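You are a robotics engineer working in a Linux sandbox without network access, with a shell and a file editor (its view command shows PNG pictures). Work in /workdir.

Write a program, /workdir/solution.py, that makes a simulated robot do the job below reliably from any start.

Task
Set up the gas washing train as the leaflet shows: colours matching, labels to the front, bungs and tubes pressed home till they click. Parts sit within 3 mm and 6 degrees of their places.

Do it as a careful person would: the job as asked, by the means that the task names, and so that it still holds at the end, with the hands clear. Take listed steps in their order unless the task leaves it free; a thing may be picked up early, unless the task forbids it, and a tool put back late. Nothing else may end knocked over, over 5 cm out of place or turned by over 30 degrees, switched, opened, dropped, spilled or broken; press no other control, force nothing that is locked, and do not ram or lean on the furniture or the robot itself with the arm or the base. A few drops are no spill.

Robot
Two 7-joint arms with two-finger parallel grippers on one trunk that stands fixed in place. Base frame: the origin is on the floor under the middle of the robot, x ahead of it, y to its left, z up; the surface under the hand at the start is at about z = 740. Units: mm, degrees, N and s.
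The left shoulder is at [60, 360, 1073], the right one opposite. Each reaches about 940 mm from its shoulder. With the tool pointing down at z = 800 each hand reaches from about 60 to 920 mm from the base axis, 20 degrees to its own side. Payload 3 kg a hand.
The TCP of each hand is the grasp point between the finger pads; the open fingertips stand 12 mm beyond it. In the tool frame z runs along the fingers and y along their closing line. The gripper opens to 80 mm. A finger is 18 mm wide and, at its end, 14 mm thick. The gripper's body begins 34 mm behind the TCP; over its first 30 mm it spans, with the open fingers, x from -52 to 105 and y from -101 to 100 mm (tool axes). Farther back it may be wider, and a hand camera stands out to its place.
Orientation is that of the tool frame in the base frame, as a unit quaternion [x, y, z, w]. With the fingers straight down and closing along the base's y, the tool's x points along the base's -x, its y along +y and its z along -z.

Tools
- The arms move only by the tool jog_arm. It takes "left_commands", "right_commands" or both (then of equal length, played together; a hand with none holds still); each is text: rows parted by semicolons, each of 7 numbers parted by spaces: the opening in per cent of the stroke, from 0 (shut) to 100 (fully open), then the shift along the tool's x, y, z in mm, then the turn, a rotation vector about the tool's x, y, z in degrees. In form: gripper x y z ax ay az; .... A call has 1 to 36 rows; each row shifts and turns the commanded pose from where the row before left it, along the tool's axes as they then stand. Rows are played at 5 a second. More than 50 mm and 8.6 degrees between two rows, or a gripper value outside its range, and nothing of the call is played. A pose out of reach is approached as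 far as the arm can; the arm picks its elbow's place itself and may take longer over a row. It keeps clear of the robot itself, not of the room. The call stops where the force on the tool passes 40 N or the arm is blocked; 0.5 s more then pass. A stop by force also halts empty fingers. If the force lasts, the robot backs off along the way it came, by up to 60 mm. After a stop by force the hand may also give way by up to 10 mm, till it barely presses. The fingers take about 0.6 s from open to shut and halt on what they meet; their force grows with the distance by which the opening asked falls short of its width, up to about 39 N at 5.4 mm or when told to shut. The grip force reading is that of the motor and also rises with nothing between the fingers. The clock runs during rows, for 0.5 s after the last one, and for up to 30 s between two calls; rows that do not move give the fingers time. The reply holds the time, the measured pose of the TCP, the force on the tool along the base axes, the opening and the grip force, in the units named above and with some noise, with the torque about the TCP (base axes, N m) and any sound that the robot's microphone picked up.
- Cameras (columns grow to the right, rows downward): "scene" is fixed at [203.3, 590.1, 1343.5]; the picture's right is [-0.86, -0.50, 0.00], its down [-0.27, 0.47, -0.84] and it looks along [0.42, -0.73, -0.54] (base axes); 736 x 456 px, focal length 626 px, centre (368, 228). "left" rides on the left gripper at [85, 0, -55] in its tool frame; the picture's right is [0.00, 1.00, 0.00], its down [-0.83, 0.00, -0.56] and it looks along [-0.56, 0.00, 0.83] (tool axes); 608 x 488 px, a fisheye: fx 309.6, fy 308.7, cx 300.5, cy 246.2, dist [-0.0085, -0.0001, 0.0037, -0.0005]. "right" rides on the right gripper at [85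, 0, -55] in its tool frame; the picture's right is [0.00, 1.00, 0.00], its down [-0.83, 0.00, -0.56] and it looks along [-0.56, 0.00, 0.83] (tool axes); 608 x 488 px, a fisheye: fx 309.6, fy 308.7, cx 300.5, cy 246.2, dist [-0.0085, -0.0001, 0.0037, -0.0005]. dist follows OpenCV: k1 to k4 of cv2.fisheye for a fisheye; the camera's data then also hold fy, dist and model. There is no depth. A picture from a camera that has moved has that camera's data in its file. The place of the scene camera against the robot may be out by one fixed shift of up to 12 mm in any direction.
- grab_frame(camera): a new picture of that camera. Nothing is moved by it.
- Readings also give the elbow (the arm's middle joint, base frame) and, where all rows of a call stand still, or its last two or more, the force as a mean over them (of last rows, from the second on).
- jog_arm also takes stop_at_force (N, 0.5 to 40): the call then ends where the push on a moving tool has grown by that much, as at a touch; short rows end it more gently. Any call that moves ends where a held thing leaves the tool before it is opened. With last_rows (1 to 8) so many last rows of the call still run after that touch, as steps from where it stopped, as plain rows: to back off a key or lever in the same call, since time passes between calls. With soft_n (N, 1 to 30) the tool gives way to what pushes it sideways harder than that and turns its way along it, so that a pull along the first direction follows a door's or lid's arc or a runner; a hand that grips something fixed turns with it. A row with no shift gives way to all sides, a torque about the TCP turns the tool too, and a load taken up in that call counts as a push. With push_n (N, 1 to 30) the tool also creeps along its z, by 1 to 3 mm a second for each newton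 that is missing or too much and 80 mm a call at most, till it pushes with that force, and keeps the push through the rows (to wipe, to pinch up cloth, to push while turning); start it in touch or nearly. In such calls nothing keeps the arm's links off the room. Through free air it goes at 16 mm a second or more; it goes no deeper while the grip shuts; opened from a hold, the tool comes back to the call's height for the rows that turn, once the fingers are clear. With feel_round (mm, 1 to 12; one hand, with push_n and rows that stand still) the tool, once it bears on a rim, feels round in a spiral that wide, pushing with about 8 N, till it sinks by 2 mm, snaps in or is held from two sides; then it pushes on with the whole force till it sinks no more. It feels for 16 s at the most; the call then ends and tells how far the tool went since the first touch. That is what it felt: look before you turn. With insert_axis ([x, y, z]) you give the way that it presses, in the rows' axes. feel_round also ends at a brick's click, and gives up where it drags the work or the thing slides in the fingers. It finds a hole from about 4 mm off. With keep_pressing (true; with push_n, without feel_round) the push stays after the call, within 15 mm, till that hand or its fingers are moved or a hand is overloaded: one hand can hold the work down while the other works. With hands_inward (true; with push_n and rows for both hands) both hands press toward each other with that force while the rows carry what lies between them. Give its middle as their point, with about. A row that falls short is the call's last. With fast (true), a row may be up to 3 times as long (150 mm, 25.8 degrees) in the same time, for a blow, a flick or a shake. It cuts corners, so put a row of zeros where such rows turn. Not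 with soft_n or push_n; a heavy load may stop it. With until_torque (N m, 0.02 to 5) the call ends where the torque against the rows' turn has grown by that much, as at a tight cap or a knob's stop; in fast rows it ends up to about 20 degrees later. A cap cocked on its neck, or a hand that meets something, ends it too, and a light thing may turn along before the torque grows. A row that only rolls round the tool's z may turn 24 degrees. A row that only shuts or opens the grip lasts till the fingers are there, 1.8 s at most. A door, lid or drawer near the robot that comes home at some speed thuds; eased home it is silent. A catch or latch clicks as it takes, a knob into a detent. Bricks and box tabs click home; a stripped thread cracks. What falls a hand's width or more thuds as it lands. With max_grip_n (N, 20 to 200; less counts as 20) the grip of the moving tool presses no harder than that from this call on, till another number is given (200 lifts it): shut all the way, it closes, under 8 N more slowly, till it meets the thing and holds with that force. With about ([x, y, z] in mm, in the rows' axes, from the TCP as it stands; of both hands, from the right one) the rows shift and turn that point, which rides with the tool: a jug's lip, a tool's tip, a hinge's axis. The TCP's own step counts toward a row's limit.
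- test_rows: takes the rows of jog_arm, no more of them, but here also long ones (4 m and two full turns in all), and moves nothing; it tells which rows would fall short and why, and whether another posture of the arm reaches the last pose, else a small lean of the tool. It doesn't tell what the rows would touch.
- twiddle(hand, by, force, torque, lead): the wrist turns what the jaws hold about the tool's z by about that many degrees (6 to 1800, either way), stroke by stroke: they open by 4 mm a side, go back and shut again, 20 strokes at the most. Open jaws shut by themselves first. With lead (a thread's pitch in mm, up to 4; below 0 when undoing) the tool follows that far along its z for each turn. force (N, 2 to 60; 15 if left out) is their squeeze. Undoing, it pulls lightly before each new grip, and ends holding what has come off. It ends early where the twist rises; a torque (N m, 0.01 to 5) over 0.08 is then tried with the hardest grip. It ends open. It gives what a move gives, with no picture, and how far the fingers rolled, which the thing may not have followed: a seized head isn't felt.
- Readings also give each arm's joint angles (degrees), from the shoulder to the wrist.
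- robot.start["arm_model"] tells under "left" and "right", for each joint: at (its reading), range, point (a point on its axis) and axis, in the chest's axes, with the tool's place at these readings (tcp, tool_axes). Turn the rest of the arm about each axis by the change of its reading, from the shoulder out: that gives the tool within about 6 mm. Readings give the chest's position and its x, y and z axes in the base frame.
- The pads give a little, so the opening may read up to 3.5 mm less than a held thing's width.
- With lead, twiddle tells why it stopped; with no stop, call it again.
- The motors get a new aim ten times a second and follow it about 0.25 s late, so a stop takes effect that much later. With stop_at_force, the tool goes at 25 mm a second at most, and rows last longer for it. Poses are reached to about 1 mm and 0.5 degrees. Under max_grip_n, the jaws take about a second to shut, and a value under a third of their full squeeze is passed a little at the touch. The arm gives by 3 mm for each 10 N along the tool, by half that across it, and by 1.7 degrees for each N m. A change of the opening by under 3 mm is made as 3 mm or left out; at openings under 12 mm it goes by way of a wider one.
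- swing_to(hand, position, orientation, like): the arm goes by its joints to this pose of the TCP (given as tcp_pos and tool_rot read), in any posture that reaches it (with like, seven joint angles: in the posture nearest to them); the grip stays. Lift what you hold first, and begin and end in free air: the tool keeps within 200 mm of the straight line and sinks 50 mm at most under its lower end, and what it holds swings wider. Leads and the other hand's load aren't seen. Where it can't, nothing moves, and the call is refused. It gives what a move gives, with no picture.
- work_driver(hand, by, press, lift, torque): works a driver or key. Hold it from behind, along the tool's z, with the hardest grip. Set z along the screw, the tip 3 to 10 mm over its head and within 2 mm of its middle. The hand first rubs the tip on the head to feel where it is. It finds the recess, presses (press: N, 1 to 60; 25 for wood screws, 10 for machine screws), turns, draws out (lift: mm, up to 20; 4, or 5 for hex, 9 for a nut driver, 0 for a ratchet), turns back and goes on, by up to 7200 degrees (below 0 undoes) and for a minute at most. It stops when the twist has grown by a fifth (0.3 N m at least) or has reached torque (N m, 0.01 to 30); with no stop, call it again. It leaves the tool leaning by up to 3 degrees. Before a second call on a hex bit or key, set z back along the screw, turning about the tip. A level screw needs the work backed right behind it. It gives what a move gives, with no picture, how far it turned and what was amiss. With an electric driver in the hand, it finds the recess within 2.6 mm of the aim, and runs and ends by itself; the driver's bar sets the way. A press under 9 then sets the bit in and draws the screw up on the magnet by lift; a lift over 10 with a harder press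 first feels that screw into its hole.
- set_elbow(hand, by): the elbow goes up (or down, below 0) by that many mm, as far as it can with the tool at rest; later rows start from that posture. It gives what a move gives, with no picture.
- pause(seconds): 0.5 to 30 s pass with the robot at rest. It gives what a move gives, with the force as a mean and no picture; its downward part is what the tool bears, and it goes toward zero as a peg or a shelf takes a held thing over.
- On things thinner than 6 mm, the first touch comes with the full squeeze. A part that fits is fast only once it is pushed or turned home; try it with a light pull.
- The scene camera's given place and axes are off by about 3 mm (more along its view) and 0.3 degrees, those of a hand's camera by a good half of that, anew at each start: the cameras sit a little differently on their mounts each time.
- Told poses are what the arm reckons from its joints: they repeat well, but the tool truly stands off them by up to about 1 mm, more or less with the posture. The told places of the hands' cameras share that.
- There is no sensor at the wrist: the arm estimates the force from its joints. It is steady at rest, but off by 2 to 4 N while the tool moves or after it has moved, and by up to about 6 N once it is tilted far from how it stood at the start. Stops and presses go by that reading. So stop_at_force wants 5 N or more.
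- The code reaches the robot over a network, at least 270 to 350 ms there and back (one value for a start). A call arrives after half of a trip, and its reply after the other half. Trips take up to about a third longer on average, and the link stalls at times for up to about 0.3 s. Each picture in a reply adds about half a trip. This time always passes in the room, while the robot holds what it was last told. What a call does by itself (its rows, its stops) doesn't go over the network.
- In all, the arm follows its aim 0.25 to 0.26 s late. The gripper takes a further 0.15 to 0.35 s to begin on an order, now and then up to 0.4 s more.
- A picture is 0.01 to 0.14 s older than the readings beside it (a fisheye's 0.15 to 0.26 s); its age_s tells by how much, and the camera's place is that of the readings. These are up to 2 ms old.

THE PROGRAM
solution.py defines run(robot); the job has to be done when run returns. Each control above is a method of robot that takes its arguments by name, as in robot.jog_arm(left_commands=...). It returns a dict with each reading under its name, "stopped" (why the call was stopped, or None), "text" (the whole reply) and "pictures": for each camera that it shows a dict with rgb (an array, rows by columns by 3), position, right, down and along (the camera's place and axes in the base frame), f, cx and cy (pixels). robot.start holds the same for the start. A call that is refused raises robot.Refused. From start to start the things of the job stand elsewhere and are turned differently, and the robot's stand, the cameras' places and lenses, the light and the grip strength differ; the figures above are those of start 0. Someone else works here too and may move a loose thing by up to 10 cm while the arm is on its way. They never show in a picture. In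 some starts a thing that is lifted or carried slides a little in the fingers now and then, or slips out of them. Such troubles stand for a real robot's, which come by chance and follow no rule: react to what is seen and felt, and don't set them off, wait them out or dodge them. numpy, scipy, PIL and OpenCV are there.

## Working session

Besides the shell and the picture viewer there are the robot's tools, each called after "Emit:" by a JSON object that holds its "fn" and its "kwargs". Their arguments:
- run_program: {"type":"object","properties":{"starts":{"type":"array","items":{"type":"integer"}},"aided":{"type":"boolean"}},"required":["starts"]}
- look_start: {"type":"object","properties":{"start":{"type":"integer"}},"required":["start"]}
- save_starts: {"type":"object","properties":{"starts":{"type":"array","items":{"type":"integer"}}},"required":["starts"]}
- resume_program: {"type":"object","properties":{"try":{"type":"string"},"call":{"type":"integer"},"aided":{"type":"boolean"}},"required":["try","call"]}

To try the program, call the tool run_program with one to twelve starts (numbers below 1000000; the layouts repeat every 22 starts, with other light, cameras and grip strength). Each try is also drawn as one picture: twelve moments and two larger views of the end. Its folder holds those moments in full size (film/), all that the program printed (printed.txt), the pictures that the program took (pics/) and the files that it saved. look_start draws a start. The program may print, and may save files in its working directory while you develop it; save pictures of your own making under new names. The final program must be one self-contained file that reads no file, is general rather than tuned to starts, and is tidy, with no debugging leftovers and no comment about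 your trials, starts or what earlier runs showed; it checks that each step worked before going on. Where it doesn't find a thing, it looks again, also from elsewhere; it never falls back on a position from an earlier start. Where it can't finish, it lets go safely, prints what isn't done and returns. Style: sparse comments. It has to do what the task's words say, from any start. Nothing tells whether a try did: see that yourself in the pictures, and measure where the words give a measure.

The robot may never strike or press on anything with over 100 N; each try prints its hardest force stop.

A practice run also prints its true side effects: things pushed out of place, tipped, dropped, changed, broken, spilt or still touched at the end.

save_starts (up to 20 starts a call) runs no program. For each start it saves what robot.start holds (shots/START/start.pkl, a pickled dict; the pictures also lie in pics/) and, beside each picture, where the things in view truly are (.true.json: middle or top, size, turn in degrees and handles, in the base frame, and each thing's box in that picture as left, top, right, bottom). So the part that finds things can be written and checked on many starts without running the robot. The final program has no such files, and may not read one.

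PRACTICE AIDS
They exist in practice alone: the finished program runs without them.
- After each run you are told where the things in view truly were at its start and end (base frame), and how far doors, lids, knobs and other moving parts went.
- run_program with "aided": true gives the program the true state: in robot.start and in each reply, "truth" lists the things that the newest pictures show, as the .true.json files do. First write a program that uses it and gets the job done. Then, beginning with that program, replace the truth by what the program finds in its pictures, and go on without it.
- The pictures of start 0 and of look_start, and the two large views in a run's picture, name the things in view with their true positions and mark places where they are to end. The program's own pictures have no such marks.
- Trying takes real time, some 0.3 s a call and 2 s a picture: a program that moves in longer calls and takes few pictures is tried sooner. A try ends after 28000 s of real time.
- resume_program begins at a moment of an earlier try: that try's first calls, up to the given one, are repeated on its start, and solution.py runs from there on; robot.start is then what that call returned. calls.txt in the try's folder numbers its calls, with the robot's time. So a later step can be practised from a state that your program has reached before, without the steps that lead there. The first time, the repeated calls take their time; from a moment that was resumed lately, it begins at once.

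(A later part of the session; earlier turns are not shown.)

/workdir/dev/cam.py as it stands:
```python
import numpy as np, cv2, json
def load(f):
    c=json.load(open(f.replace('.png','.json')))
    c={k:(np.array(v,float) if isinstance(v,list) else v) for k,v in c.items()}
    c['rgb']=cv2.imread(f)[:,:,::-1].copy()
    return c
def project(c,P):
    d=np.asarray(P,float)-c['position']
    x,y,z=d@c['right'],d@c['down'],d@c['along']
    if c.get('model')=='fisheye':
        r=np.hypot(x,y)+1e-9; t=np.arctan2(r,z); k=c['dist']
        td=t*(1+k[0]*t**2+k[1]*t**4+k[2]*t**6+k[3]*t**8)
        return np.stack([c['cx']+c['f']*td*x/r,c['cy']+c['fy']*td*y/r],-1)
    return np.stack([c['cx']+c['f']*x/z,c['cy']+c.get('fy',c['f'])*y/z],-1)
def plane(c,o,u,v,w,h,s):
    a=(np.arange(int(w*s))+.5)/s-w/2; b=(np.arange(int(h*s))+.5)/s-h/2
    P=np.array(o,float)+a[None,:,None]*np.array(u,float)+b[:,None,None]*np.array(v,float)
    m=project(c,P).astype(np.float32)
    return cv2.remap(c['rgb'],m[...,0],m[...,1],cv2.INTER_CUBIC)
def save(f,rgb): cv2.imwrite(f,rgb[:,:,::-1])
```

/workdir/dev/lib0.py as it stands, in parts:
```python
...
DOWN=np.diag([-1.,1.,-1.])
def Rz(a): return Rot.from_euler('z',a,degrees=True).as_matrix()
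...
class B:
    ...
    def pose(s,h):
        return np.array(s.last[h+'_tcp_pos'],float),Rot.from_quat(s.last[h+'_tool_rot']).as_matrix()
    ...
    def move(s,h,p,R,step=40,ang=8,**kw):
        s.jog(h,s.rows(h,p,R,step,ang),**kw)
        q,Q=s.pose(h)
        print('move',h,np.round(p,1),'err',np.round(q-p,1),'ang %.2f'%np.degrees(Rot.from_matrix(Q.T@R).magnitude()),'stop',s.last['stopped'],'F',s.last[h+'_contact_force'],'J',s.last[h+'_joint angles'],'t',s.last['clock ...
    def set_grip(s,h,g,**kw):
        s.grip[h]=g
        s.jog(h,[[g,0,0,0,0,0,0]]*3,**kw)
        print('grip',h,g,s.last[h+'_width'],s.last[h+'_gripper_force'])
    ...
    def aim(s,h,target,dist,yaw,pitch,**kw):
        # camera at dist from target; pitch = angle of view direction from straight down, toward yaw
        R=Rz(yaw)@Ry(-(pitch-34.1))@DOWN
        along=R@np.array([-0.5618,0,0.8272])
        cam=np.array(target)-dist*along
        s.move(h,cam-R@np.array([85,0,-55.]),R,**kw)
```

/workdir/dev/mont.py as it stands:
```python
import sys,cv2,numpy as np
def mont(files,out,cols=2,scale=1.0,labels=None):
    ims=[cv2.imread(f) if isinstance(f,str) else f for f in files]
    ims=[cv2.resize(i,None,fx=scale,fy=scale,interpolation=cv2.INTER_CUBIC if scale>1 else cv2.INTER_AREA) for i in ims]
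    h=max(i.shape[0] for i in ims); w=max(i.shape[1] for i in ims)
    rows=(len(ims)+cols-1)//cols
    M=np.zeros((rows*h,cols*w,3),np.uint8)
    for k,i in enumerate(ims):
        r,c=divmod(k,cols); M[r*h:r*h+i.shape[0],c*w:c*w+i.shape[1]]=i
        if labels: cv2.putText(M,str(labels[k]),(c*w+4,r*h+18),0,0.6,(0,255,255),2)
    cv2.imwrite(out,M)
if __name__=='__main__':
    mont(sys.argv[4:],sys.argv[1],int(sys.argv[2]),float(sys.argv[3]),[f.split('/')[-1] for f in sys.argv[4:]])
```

Emit:
{"fn": "run_program", "kwargs": {"starts": [12], "aided": true}}

```text
start 12: the program ran to its end; ended at 60 s after 41 calls; force stops 0; side effects: none; picture: runs/005_start12/film.png
truly, at the start (base frame, mm): generator bottle middle [575.0, -290.0, 782.0], turned -107.0 degrees; wash bottle middle [438.0, 206.0, 782.0], turned 82.0 degrees; trap bottle middle [496.0, 32.0, 782.0], turned 52.0 degrees; red bung middle [626.0, 234.0, 753.0], turned -85.0 degrees; blue bung middle [730.0, -306.0, 753.0], turned 35.0 degrees; yellow bung middle [596.0, -203.0, 753.0], turned -156.0 degrees; blue link tube middle [768.0, 96.0, 805.0], turned -100.0 degrees; yellow link tube middle [737.0, -71.0, 805.0], turned -100.0 degrees; thistle funnel middle [724.0, 210.0, 749.0], turned -9.0 degrees; drying tube middle [782.0, 175.0, 848.0], turned -100.0 degrees; tubing rack middle [756.0, 32.0, 783.0], turned -100.0 degrees; chloride ball middle [661.0, 450.0, 772.0], turned -90.0 degrees; sodium ball middle [599.0, 450.0, 763.0], turned -90.0 degrees; thumb nut middle [760.0, 446.0, 755.0], turned 90.0 degrees; leaflet middle [958.0, 88.0, 873.0], turned -89.0 degrees; chloride ball middle [599.0, 510.0, 772.0], turned -90.0 degrees
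truly, at the end (base frame, mm): generator bottle middle [575.0, -290.0, 782.0], turned -107.0 degrees; wash bottle middle [438.0, 206.0, 782.0], turned 82.0 degrees; trap bottle middle [496.0, 32.0, 782.0], turned 52.0 degrees; red bung middle [626.0, 234.0, 753.0], turned -85.0 degrees; blue bung middle [730.0, -306.0, 753.0], turned 35.0 degrees; yellow bung middle [596.0, -203.0, 753.0], turned -156.0 degrees; blue link tube middle [768.0, 96.0, 805.0], turned -100.0 degrees; yellow link tube middle [737.0, -71.0, 805.0], turned -100.0 degrees; thistle funnel middle [724.0, 210.0, 749.0], turned -9.0 degrees; drying tube middle [782.0, 175.0, 848.0], turned -100.0 degrees; tubing rack middle [756.0, 32.0, 783.0], turned -100.0 degrees
rr [-0.7 -0.4 -0.8] ang 0.43 stop None F [-0.3, 1.3, -1.2] J [23.9, 11.8, -8.3, 117.6, 2.4, 50.9, 14.0] t 17.2
move right [578.8 -70.  864.4] err [ 1.3  0.4 -1.2] ang 0.42 stop None F [-1.4, 0.5, 0.0] J [29.0, 30.1, -1.5, 106.3, 8.3, 56.3, 22.4] t 19.3
move right [722.8 -68.5 933.5] err [-0.4 -1.2  0.5] ang 0.29 stop None F [-0.7, 0.8, -0.4] J [26.8, 41.7, -5.2, 76.5, 6.4, 65.8, 30.1] t 21.5
move right [660.7 -57.5 880. ] err [ 0.5  0.2 -0.2] ang 0.34 stop None F [0.7, 1.3, -1.7] J [63.7, 36.6, -38.8, 117.1, -26.3, 6.8, 71.4] t 24.1
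move right [ 620 -200 1000] err [-1.   0.7 -0.8] ang 0.28 stop None F [-0.6, 0.2, 0.3] J [26.9, 10.2, -11.4, 116.7, 2.8, 53.1, 14.0] t 26.4
move right [ 500 -400 1050] err [-0.7  0.5  2. ] ang 0.38 stop None F [-1.0, -0.3, -0.7] J [19.4, -18.5, -23.5, 139.9, -8.7, 57.6, 2.2] t 28.5
move left [647.  234.  823.4] err [ 0.  -0.1  0.2] ang 0.09 stop None F [1.4, 0.8, -0.3] J [7.8, 35.6, 4.0, 103.7, 0.5, 54.6, 11.0] t 30.6
move left [650 234 980] err [ 0.3  0.3 -0.7] ang 0.20 stop None F [0.5, 0.1, -1.6] J [8.6, 15.1, 3.7, 112.7, -1.3, 52.4, 13.0] t 32.7
move left [714.1 210.  892. ] err [-0.8 -0.7  1.3] ang 0.27 stop None F [0.6, 0.5, -0.1] J [8.9, 41.0, 4.2, 82.6, 0.5, 70.4, 12.3] t 34.2
move left [689.4 155.1 903.4] err [ 0.8  0.7 -1.5] ang 0.37 stop None F [-0.5, 0.2, -0.3] J [31.6, 27.6, -16.6, 124.3, -18.4, -6.8, 27.9] t 37.7
move left [760.8 142.5 953.5] err [ 0.2 -0.5  0.8] ang 0.08 stop None F [-0.2, 0.6, -0.5] J [12.2, 43.4, 7.4, 70.8, -4.8, 70.2, 9.5] t 41.0
move left [650 134 980] err [-0.8  0.3 -0.5] ang 0.54 stop None F [2.2, 0.5, -2.0] J [14.1, 19.4, 7.5, 106.6, -3.0, 53.8, 23.2] t 43.0
move left [588.8  60.  864.4] err [-0.8  0.   0.4] ang 0.30 stop None F [0.0, 0.5, -1.2] J [18.2, 32.3, 10.9, 103.2, 0.9, 57.7, 27.4] t 44.8
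move left [551.   10.  967.7] err [0.4 0.3 0.2] ang 0.26 stop None F [1.0, -0.3, -0.3] J [21.3, 22.6, 13.6, 102.1, 2.8, 67.7, 32.9] t 47.0
move left [459.  206.  881.4] err [-0.7 -0.8 -0.3] ang 0.41 stop None F [-0.1, -0.6, -0.9] J [11.2, 5.4, 8.5, 141.9, 5.9, 46.2, 15.4] t 49.6
move left [383.  213.7 867.4] err [0.1 0.7 0.2] ang 0.47 stop None F [0.2, 1.3, -0.9] J [134.0, 29.0, -83.2, 161.8, 113.5, 10.6, -64.2] t 54.7
move left [450 134 980] err [ 0.6  0.7 -0.5] ang 0.49 stop None F [1.3, 0.4, -0.8] J [132.4, 36.2, -104.3, 140.9, 42.5, 57.6, -0.7] t 57.2
move left [429.4  20.  909.2] err [-0.3 -0.4  0.2] ang 0.30 stop None F [-0.1, 0.5, -1.0] J [132.5, 44.1, -79.6, 141.6, 59.0, 29.6, 8.6] t 58.9
```

```bash
cd /workdir; ls runs/005_start12; python3 -c "
import sys,pickle; sys.path.insert(0,'dev')
from mont import mont
L=lambda n: pickle.load(open('runs/005_start12/'+n+'.pkl','rb'))['rgb'][::-1,::-1,::-1][60:,].copy()
n=['blue_top','blue_side','yellow_top','red_top','gen_top','gen_side']
mont([L(i) for i in n],'view/a.png',3,1.0,n)
n=['ylink_top','ylink_side','blink_top','blink_side','funnel_top','tray_front']
mont([L(i) for i in n],'view/b.png',3,1.0,n)
"
```

```text
blink_side.pkl
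blink_top.pkl
blue_side.pkl
blue_top.pkl
calls.txt
film
film.png
funnel_top.pkl
gen_side.pkl
gen_top.pkl
pics
printed.txt
red_top.pkl
solution.py
tray_all.pkl
tray_front.pkl
tray_l.pkl
tray_r.pkl
wash_side.pkl
wash_top.pkl
yellow_top.pkl
ylink_side.pkl
ylink_top.pkl
```

View /workdir/view/a.png

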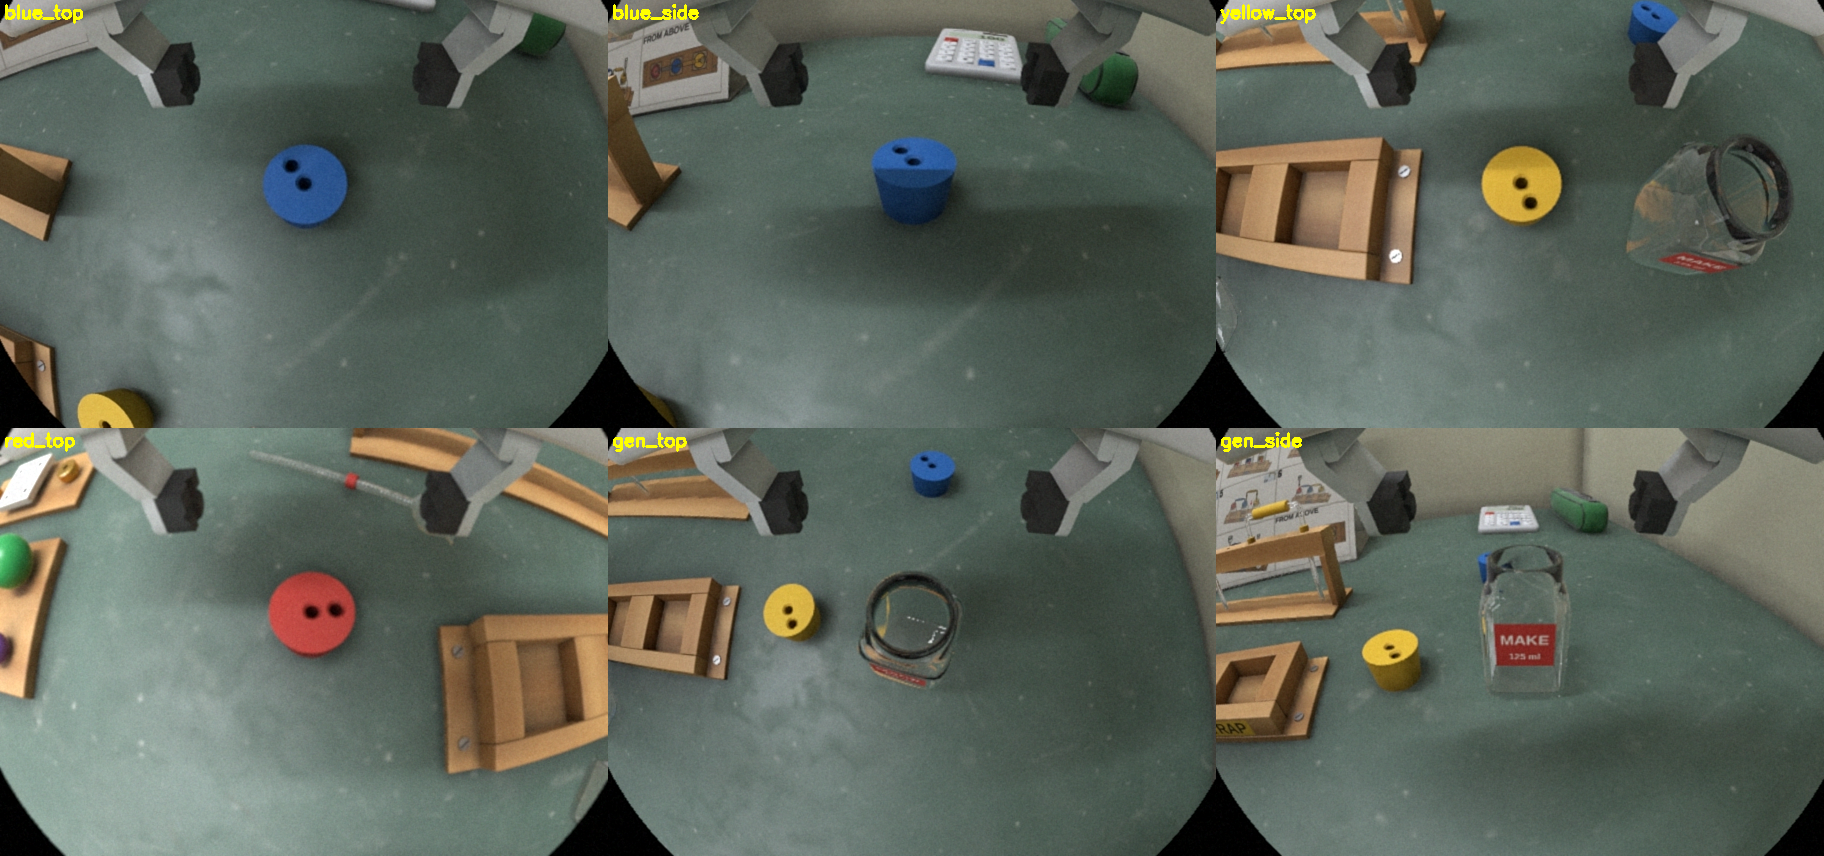

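View /workdir/view/b.png

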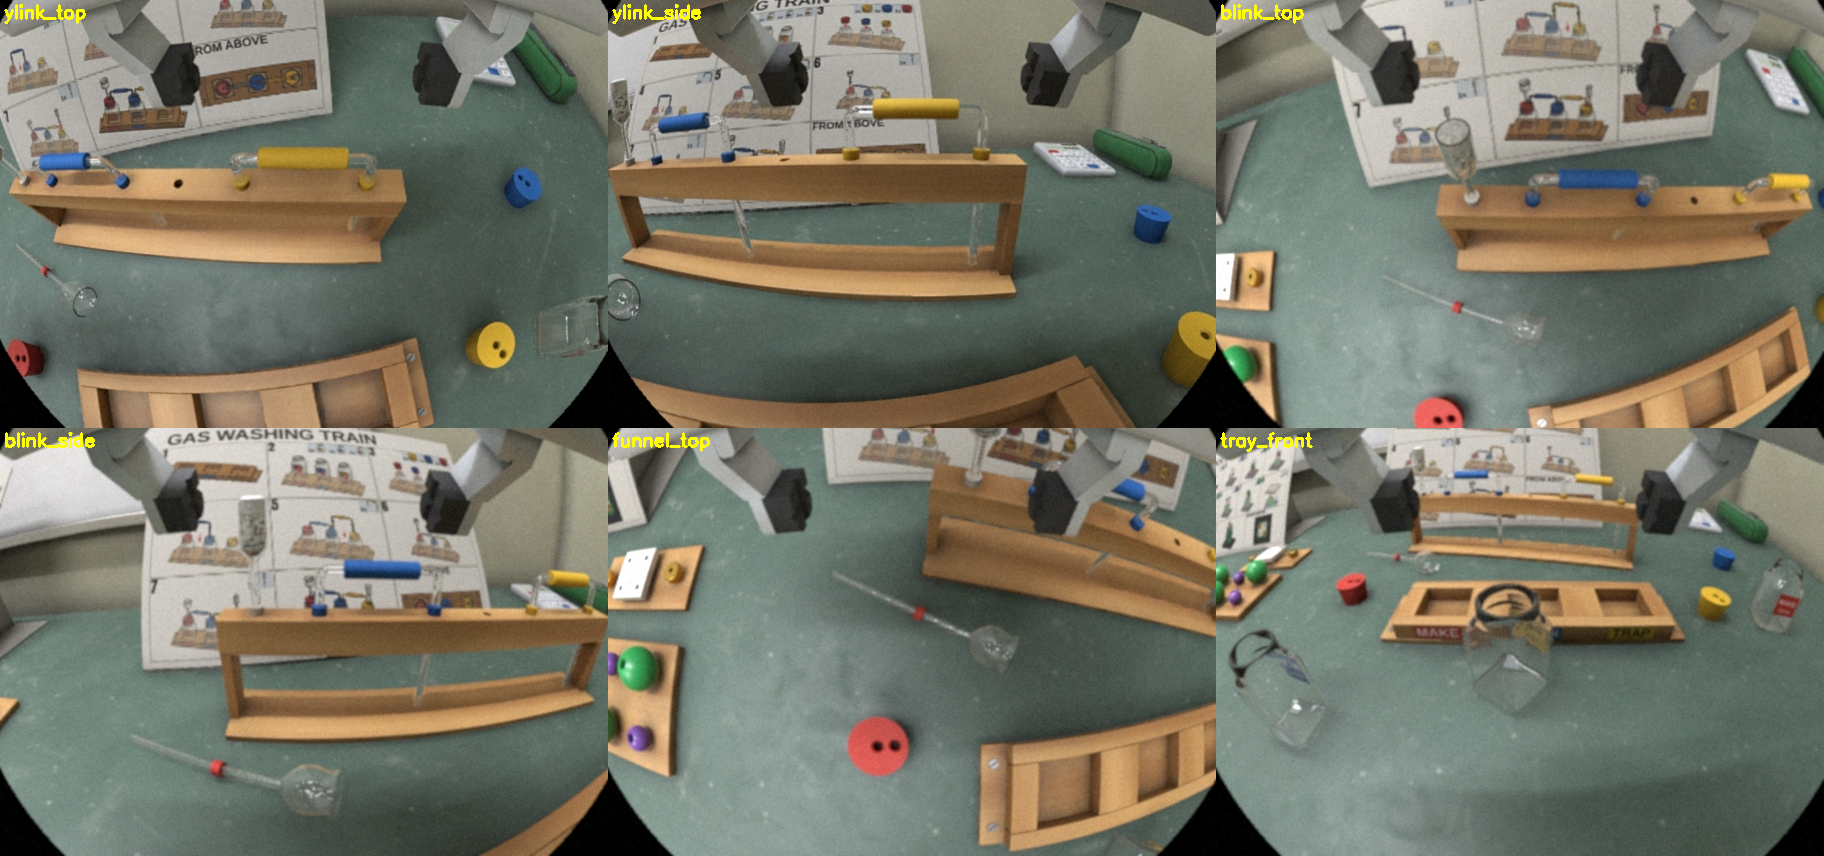

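```bash
cd /workdir; cat >> dev/cam.py <<'E'
import pickle
def pk(run,n): return pickle.load(open(f'runs/{run}/{n}.pkl','rb'))
def grid(img,w,h,s,step=10,lab=20):
    img=img.copy(); ov=img.copy()
    for a in np.arange(-int(w/2/step)*step,w/2,step):
        x=int((a+w/2)*s); cv2.line(ov,(x,0),(x,img.shape[0]),(255,255,255) if a else (255,0,255),1)
        if a%lab==0: cv2.putText(img,'%d'%a,(x+2,12),0,0.42,(255,255,0),1); cv2.putText(ov,'%d'%a,(x+2,12),0,0.42,(255,255,0),1)
    for b in np.arange(-int(h/2/step)*step,h/2,step):
        y=int((b+h/2)*s); cv2.line(ov,(0,y),(img.shape[1],y),(255,255,255) if b else (255,0,255),1)
        if b%lab==0: cv2.putText(img,'%d'%b,(2,y-2),0,0.42,(255,255,0),1); cv2.putText(ov,'%d'%b,(2,y-2),0,0.42,(255,255,0),1)
    return cv2.addWeighted(img,0.75,ov,0.25,0)
def gp(c,o,u,v,w,h,s,step=10,lab=20,gain=1.0):
    im=plane(c,o,u,v,w,h,s)
    im=np.clip(im*gain,0,255).astype(np.uint8)
    return grid(im,w,h,s,step,lab)
def uv(yaw):
    a=np.radians(yaw); return np.array([np.cos(a),np.sin(a),0]),np.array([np.sin(a),-np.cos(a),0])
def rays(c,px):
    px=np.asarray(px,float)
    x=(px[...,0]-c['cx'])/c['f']; y=(px[...,1]-c['cy'])/c.get('fy',c['f'])
    if c.get('model')=='fisheye':
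        td=np.hypot(x,y)+1e-12; t=td.copy(); k=c['dist']
        for _ in range(5): t=td/(1+k[0]*t**2+k[1]*t**4+k[2]*t**6+k[3]*t**8)
        x,y,z=np.sin(t)*x/td,np.sin(t)*y/td,np.cos(t)
    else: z=np.ones_like(x)
    d=x[...,None]*c['right']+y[...,None]*c['down']+z[...,None]*c['along']
    return d/np.linalg.norm(d,axis=-1,keepdims=True)
E
python3 -c "
import sys; sys.path.insert(0,'dev')
from cam import *
from mont import mont
R='005_start12'
u,v=uv(-100)
a=gp(pk(R,'blink_side'),[756+u[0]*-90,32+u[1]*-90,820],u,[0,0,-1],200,180,4.5)
b=gp(pk(R,'ylink_side'),[756+u[0]*90,32+u[1]*90,820],u,[0,0,-1],200,180,4.5)
save('view/a.png',np.hstack([a,b]))
"
```

```text
(no output)
```

View /workdir/view/a.png

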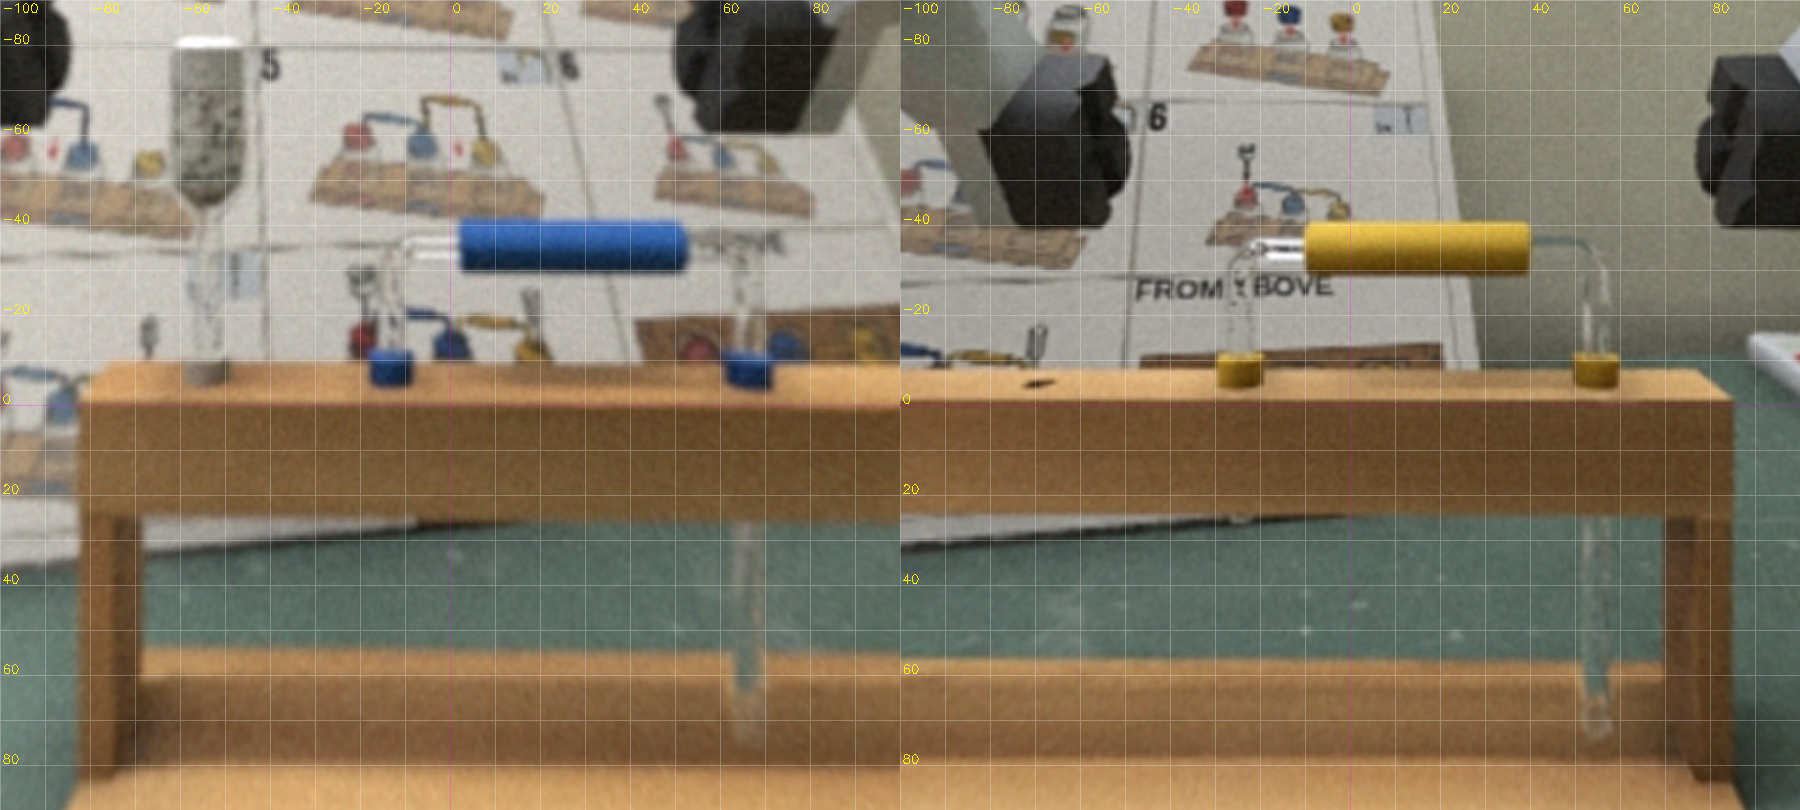

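```bash
cd /workdir; python3 -c "
import sys; sys.path.insert(0,'dev')
from cam import *
from mont import mont
R='005_start12'
u,v=uv(-107)
a=gp(pk(R,'gen_side'),[575,-290,782],u,[0,0,-1],90,110,6,5,10,1.3)
a2=gp(pk(R,'gen_side'),np.array([575,-290,782])+25*v,u,[0,0,-1],90,110,6,5,10,1.3)
b=gp(pk(R,'gen_top'),[575,-290,824],u,v,90,110,6,5,10,1.3)
u,v=uv(-90)
c=gp(pk(R,'red_top'),[626,234,766],u,v,60,50,9,5,10)
d=gp(pk(R,'blue_side'),[730,-306,753],u,[0,0,-1],60,50,9,5,10,1.4)
e=gp(pk(R,'blue_top'),[730,-306,766],u,v,60,50,9,5,10,1.4)
save('view/a.png',np.vstack([np.hstack([a,a2,b]),np.hstack([c,d,e])]))
u,v=uv(-99)
f=gp(pk(R,'funnel_top'),[724,210,749],*uv(-90-22),180,60,8,5,10,1.3)
u,v=uv(-85)
g=gp(pk(R,'tray_all'),[580,10,766],u,v,360,120,4,10,20)
save('view/b.png',np.vstack([f,g]))
"
```

```text
(no output)
```

View /workdir/view/a.png

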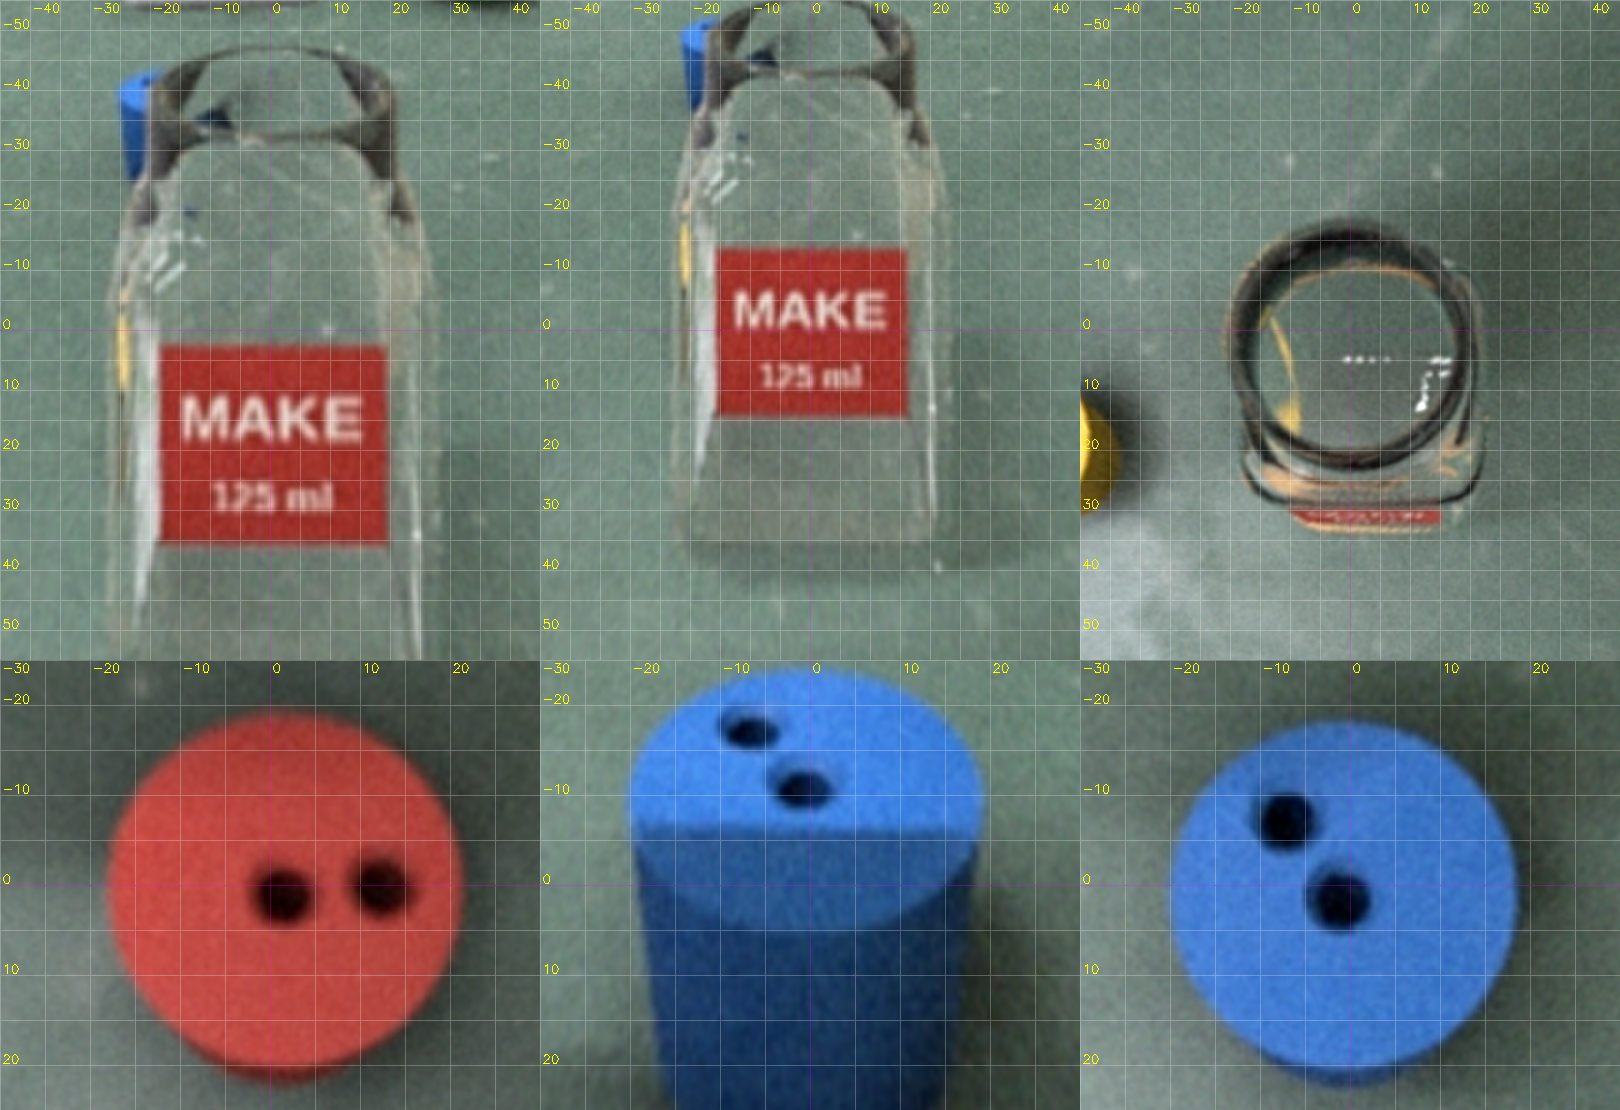

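View /workdir/view/b.png

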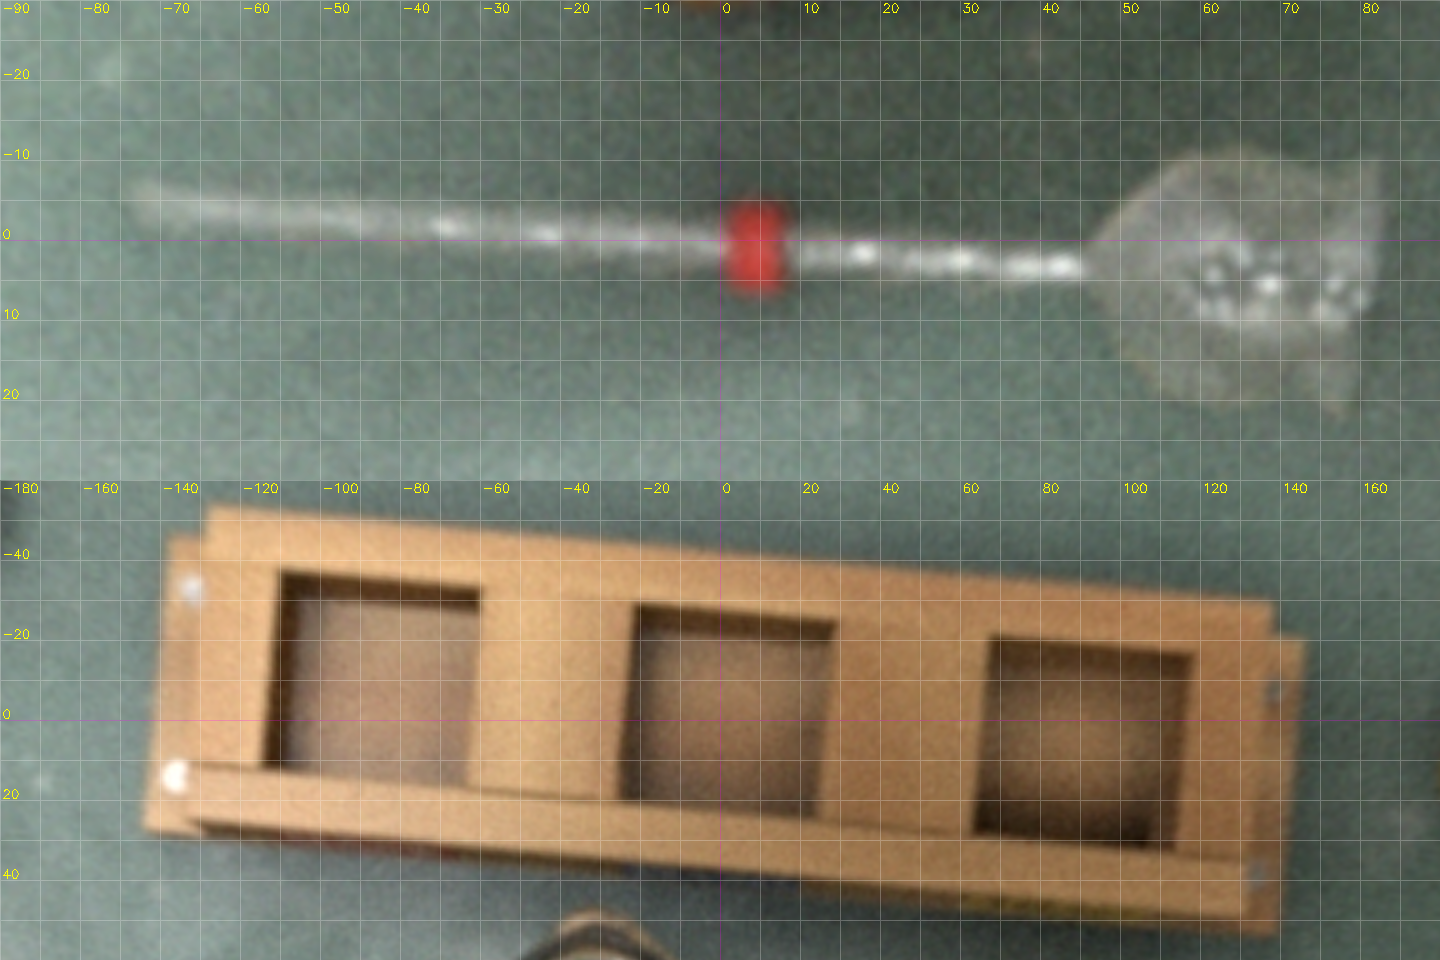

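```bash
cd /workdir
cat > dev/e3.py <<'E'
def run(robot):
    b=B(robot)
    b.move('right',[500,-450,1050],DOWN)
    for yaw in (0,90,180,-90):
        pass
    def shot(tag):
        p=robot.grab_frame(camera='right')['pictures']['right']; p['tcp'],p['R']=b.pose('left'); pickle.dump(p,open(tag+'.pkl','wb'))
        p=robot.grab_frame(camera='scene')['pictures']['scene']; p['tcp'],p['R']=b.pose('left'); pickle.dump(p,open(tag+'_s.pkl','wb'))
    b.move('left',[500,150,1000],DOWN)
    b.aim('right',[500,150,1040],420,90,88)
    shot('y0')
    b.move('left',[500,150,1000],Rz(90)@DOWN); shot('y90')
    b.set_grip('left',20); shot('y90c')
    b.set_grip('left',100)
    b.move('left',[500,150,1000],DOWN)
    b.move('left',[500,150,1000],Rz(-90)@DOWN); shot('ym90')
    print(robot.test_rows(left_commands='100 0 0 0 0 0 60;100 0 0 0 0 0 60;100 0 300 0 0 0 0;100 0 900 0 0 0 0'))
    print(b.last['text'])
E
cat dev/lib0.py dev/e3.py > solution.py
```

```text
(no output)
```

Emit:
{"fn": "run_program", "kwargs": {"starts": [13]}}

```text
start 13: the program ran to its end; ended at 24 s after 17 calls; force stops 0; side effects: none; picture: runs/006_start13/film.png
truly, at the start (base frame, mm): generator bottle middle [463.0, -67.0, 782.0], turned 109.0 degrees; wash bottle middle [536.0, 329.0, 782.0], turned 116.0 degrees; trap bottle middle [481.0, 57.0, 782.0], turned 54.0 degrees; red bung middle [714.0, 299.0, 753.0], turned 97.0 degrees; blue bung middle [541.0, -188.0, 753.0], turned -42.0 degrees; yellow bung middle [620.0, -196.0, 753.0], turned -173.0 degrees; blue link tube middle [679.0, 129.0, 805.0], turned -95.0 degrees; yellow link tube middle [664.0, -39.0, 805.0], turned -95.0 degrees; thistle funnel middle [755.0, -156.0, 749.0], turned 157.0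 degrees; drying tube middle [686.0, 209.0, 848.0], turned -95.0 degrees; tubing rack middle [673.0, 65.0, 783.0], turned -95.0 degrees; sodium ball middle [599.0, 500.0, 763.0], turned -90.0 degrees; leaflet middle [943.0, 142.0, 873.0], turned -79.0 degrees
truly, at the end (base frame, mm): generator bottle middle [463.0, -67.0, 782.0], turned 109.0 degrees; wash bottle middle [536.0, 329.0, 782.0], turned 116.0 degrees; trap bottle middle [481.0, 57.0, 782.0], turned 54.0 degrees; red bung middle [714.0, 299.0, 753.0], turned 97.0 degrees; blue bung middle [541.0, -188.0, 753.0], turned -42.0 degrees; yellow bung middle [620.0, -196.0, 753.0], turned -173.0 degrees; blue link tube middle [679.0, 129.0, 805.0], turned -95.0 degrees; yellow link tube middle [664.0, -39.0, 805.0], turned -95.0 degrees; thistle funnel middle [755.0, -156.0, 749.0], turned 157.0 degrees; drying tube middle [686.0, 209.0, 848.0], turned -95.0 degrees; tubing rack middle [673.0, 65.0, 783.0], turned -95.0 degrees; sodium ball middle [599.0, 500.0, 763.0], turned -90.0 degrees; chloride ball middle [661.0, 500.0, 772.0], turned -90.0 degrees
move right [ 500 -450 1050] err [-0.7  0.9 -0.4] ang 0.23 stop None F [-0.1, 6.8, -3.0] J [-3.6, -15.8, -7.6, 139.1, -2.4, 56.5, -9.8] t 1.9
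move left [ 500  150 1000] err [-0.7  0.1 -0.5] ang 0.16 stop None F [2.6, -0.2, -0.1] J [20.1, -5.2, 5.4, 136.0, 0.7, 49.0, 25.1] t 2.9
move right [ 500.  -175.2 1090.3] err [ 0.7 -1.   1.5] ang 0.19 stop None F [-0.7, -0.9, -0.6] J [38.7, -16.7, -30.0, 140.2, 55.4, 58.8, -113.0] t 6.3
move left [ 500  150 1000] err [1.4 0.  0.1] ang 0.18 stop None F [1.1, -1.4, 1.1] J [15.7, -4.8, 9.8, 135.4, 0.8, 49.5, 115.0] t 10.6
grip left 20 16.5 0.1
grip left 100 80.0 0.0
move left [ 500  150 1000] err [-0.4  0.5 -0.6] ang 0.62 stop None F [1.5, -0.8, 1.5] J [19.0, -5.3, 6.3, 136.2, 1.2, 48.6, 24.4] t 19.9
move left [ 500  150 1000] err [-0.5 -0.4  0.7] ang 0.30 stop None F [1.6, 0.1, 0.5] J [22.4, -5.0, 3.1, 135.6, 0.3, 49.6, -64.6] t 23.1
{'stopped': None, 'text': 'left hand would fall short: row 4 (row 4: the arm would meet the other arm; short by 675.0 mm and 0.0 degrees; no clear posture reaches the last pose from here)', 'left hand would fall short': 'row 4 (row 4: the arm would meet the other arm; short by 675.0 mm and 0.0 degrees; no clear posture reaches the last pose from here)', 'pictures': {}}
clock: 23.1
left_tcp_pos: [499.5, 149.6, 1000.7]
left_tool_rot: [0.706, 0.708, -0.001, -0.002]
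left_contact_force: [1.6, 0.1, 0.5]
left_ft_torque: [0.07, 0.28, -0.04]
left_width: 80.0
left_gripper_force: 0.1
left_joint angles: [22.4, -5.0, 3.1, 135.6, 0.3, 49.6, -64.6]
left_elbow: [109.1, 335.1, 1394.8]
right_tcp_pos: [500.8, -176.3, 1091.5]
right_tool_rot: [-0.628, 0.632, 0.322, 0.32]
right_contact_force: [-0.4, -0.7, 0.5]
right_ft_torque: [-0.28, 0.02, -0.12]
right_width: 80.0
right_gripper_force: 0.1
right_joint angles: [38.7, -16.7, -30.0, 140.2, 55.4, 58.7, -112.8]
right_elbow: [68.0, -406.0, 1396.0]
left joints allow a turn about the tool's z of: [140.0, -180.0]
chest position: [0.0, 0.0, 1072.9]
chest axes: [[1.0, 0.0, 0.0], [0.0, 1.0, 0.0], [0.0, 0.0, 1.0]]
```

```bash
cd /workdir; python3 -c "
import sys; sys.path.insert(0,'dev')
from cam import *
R='006_start13'
ims=[]
for n,ax in (('y0',0),('y90',1),('ym90',1)):
    c=pk(R,n); T=c['R']; ims.append(gp(c,c['tcp']+T@[0,0,-110],T[:,ax],T[:,2],270,280,2.3,10,20))
save('view/a.png',np.hstack(ims))
from mont import mont
mont([pk(R,n)['rgb'][:,:,::-1] for n in ('y0_s','y90_s','ym90_s')],'view/b.png',3,0.8)
"
```

```text
(no output)
```

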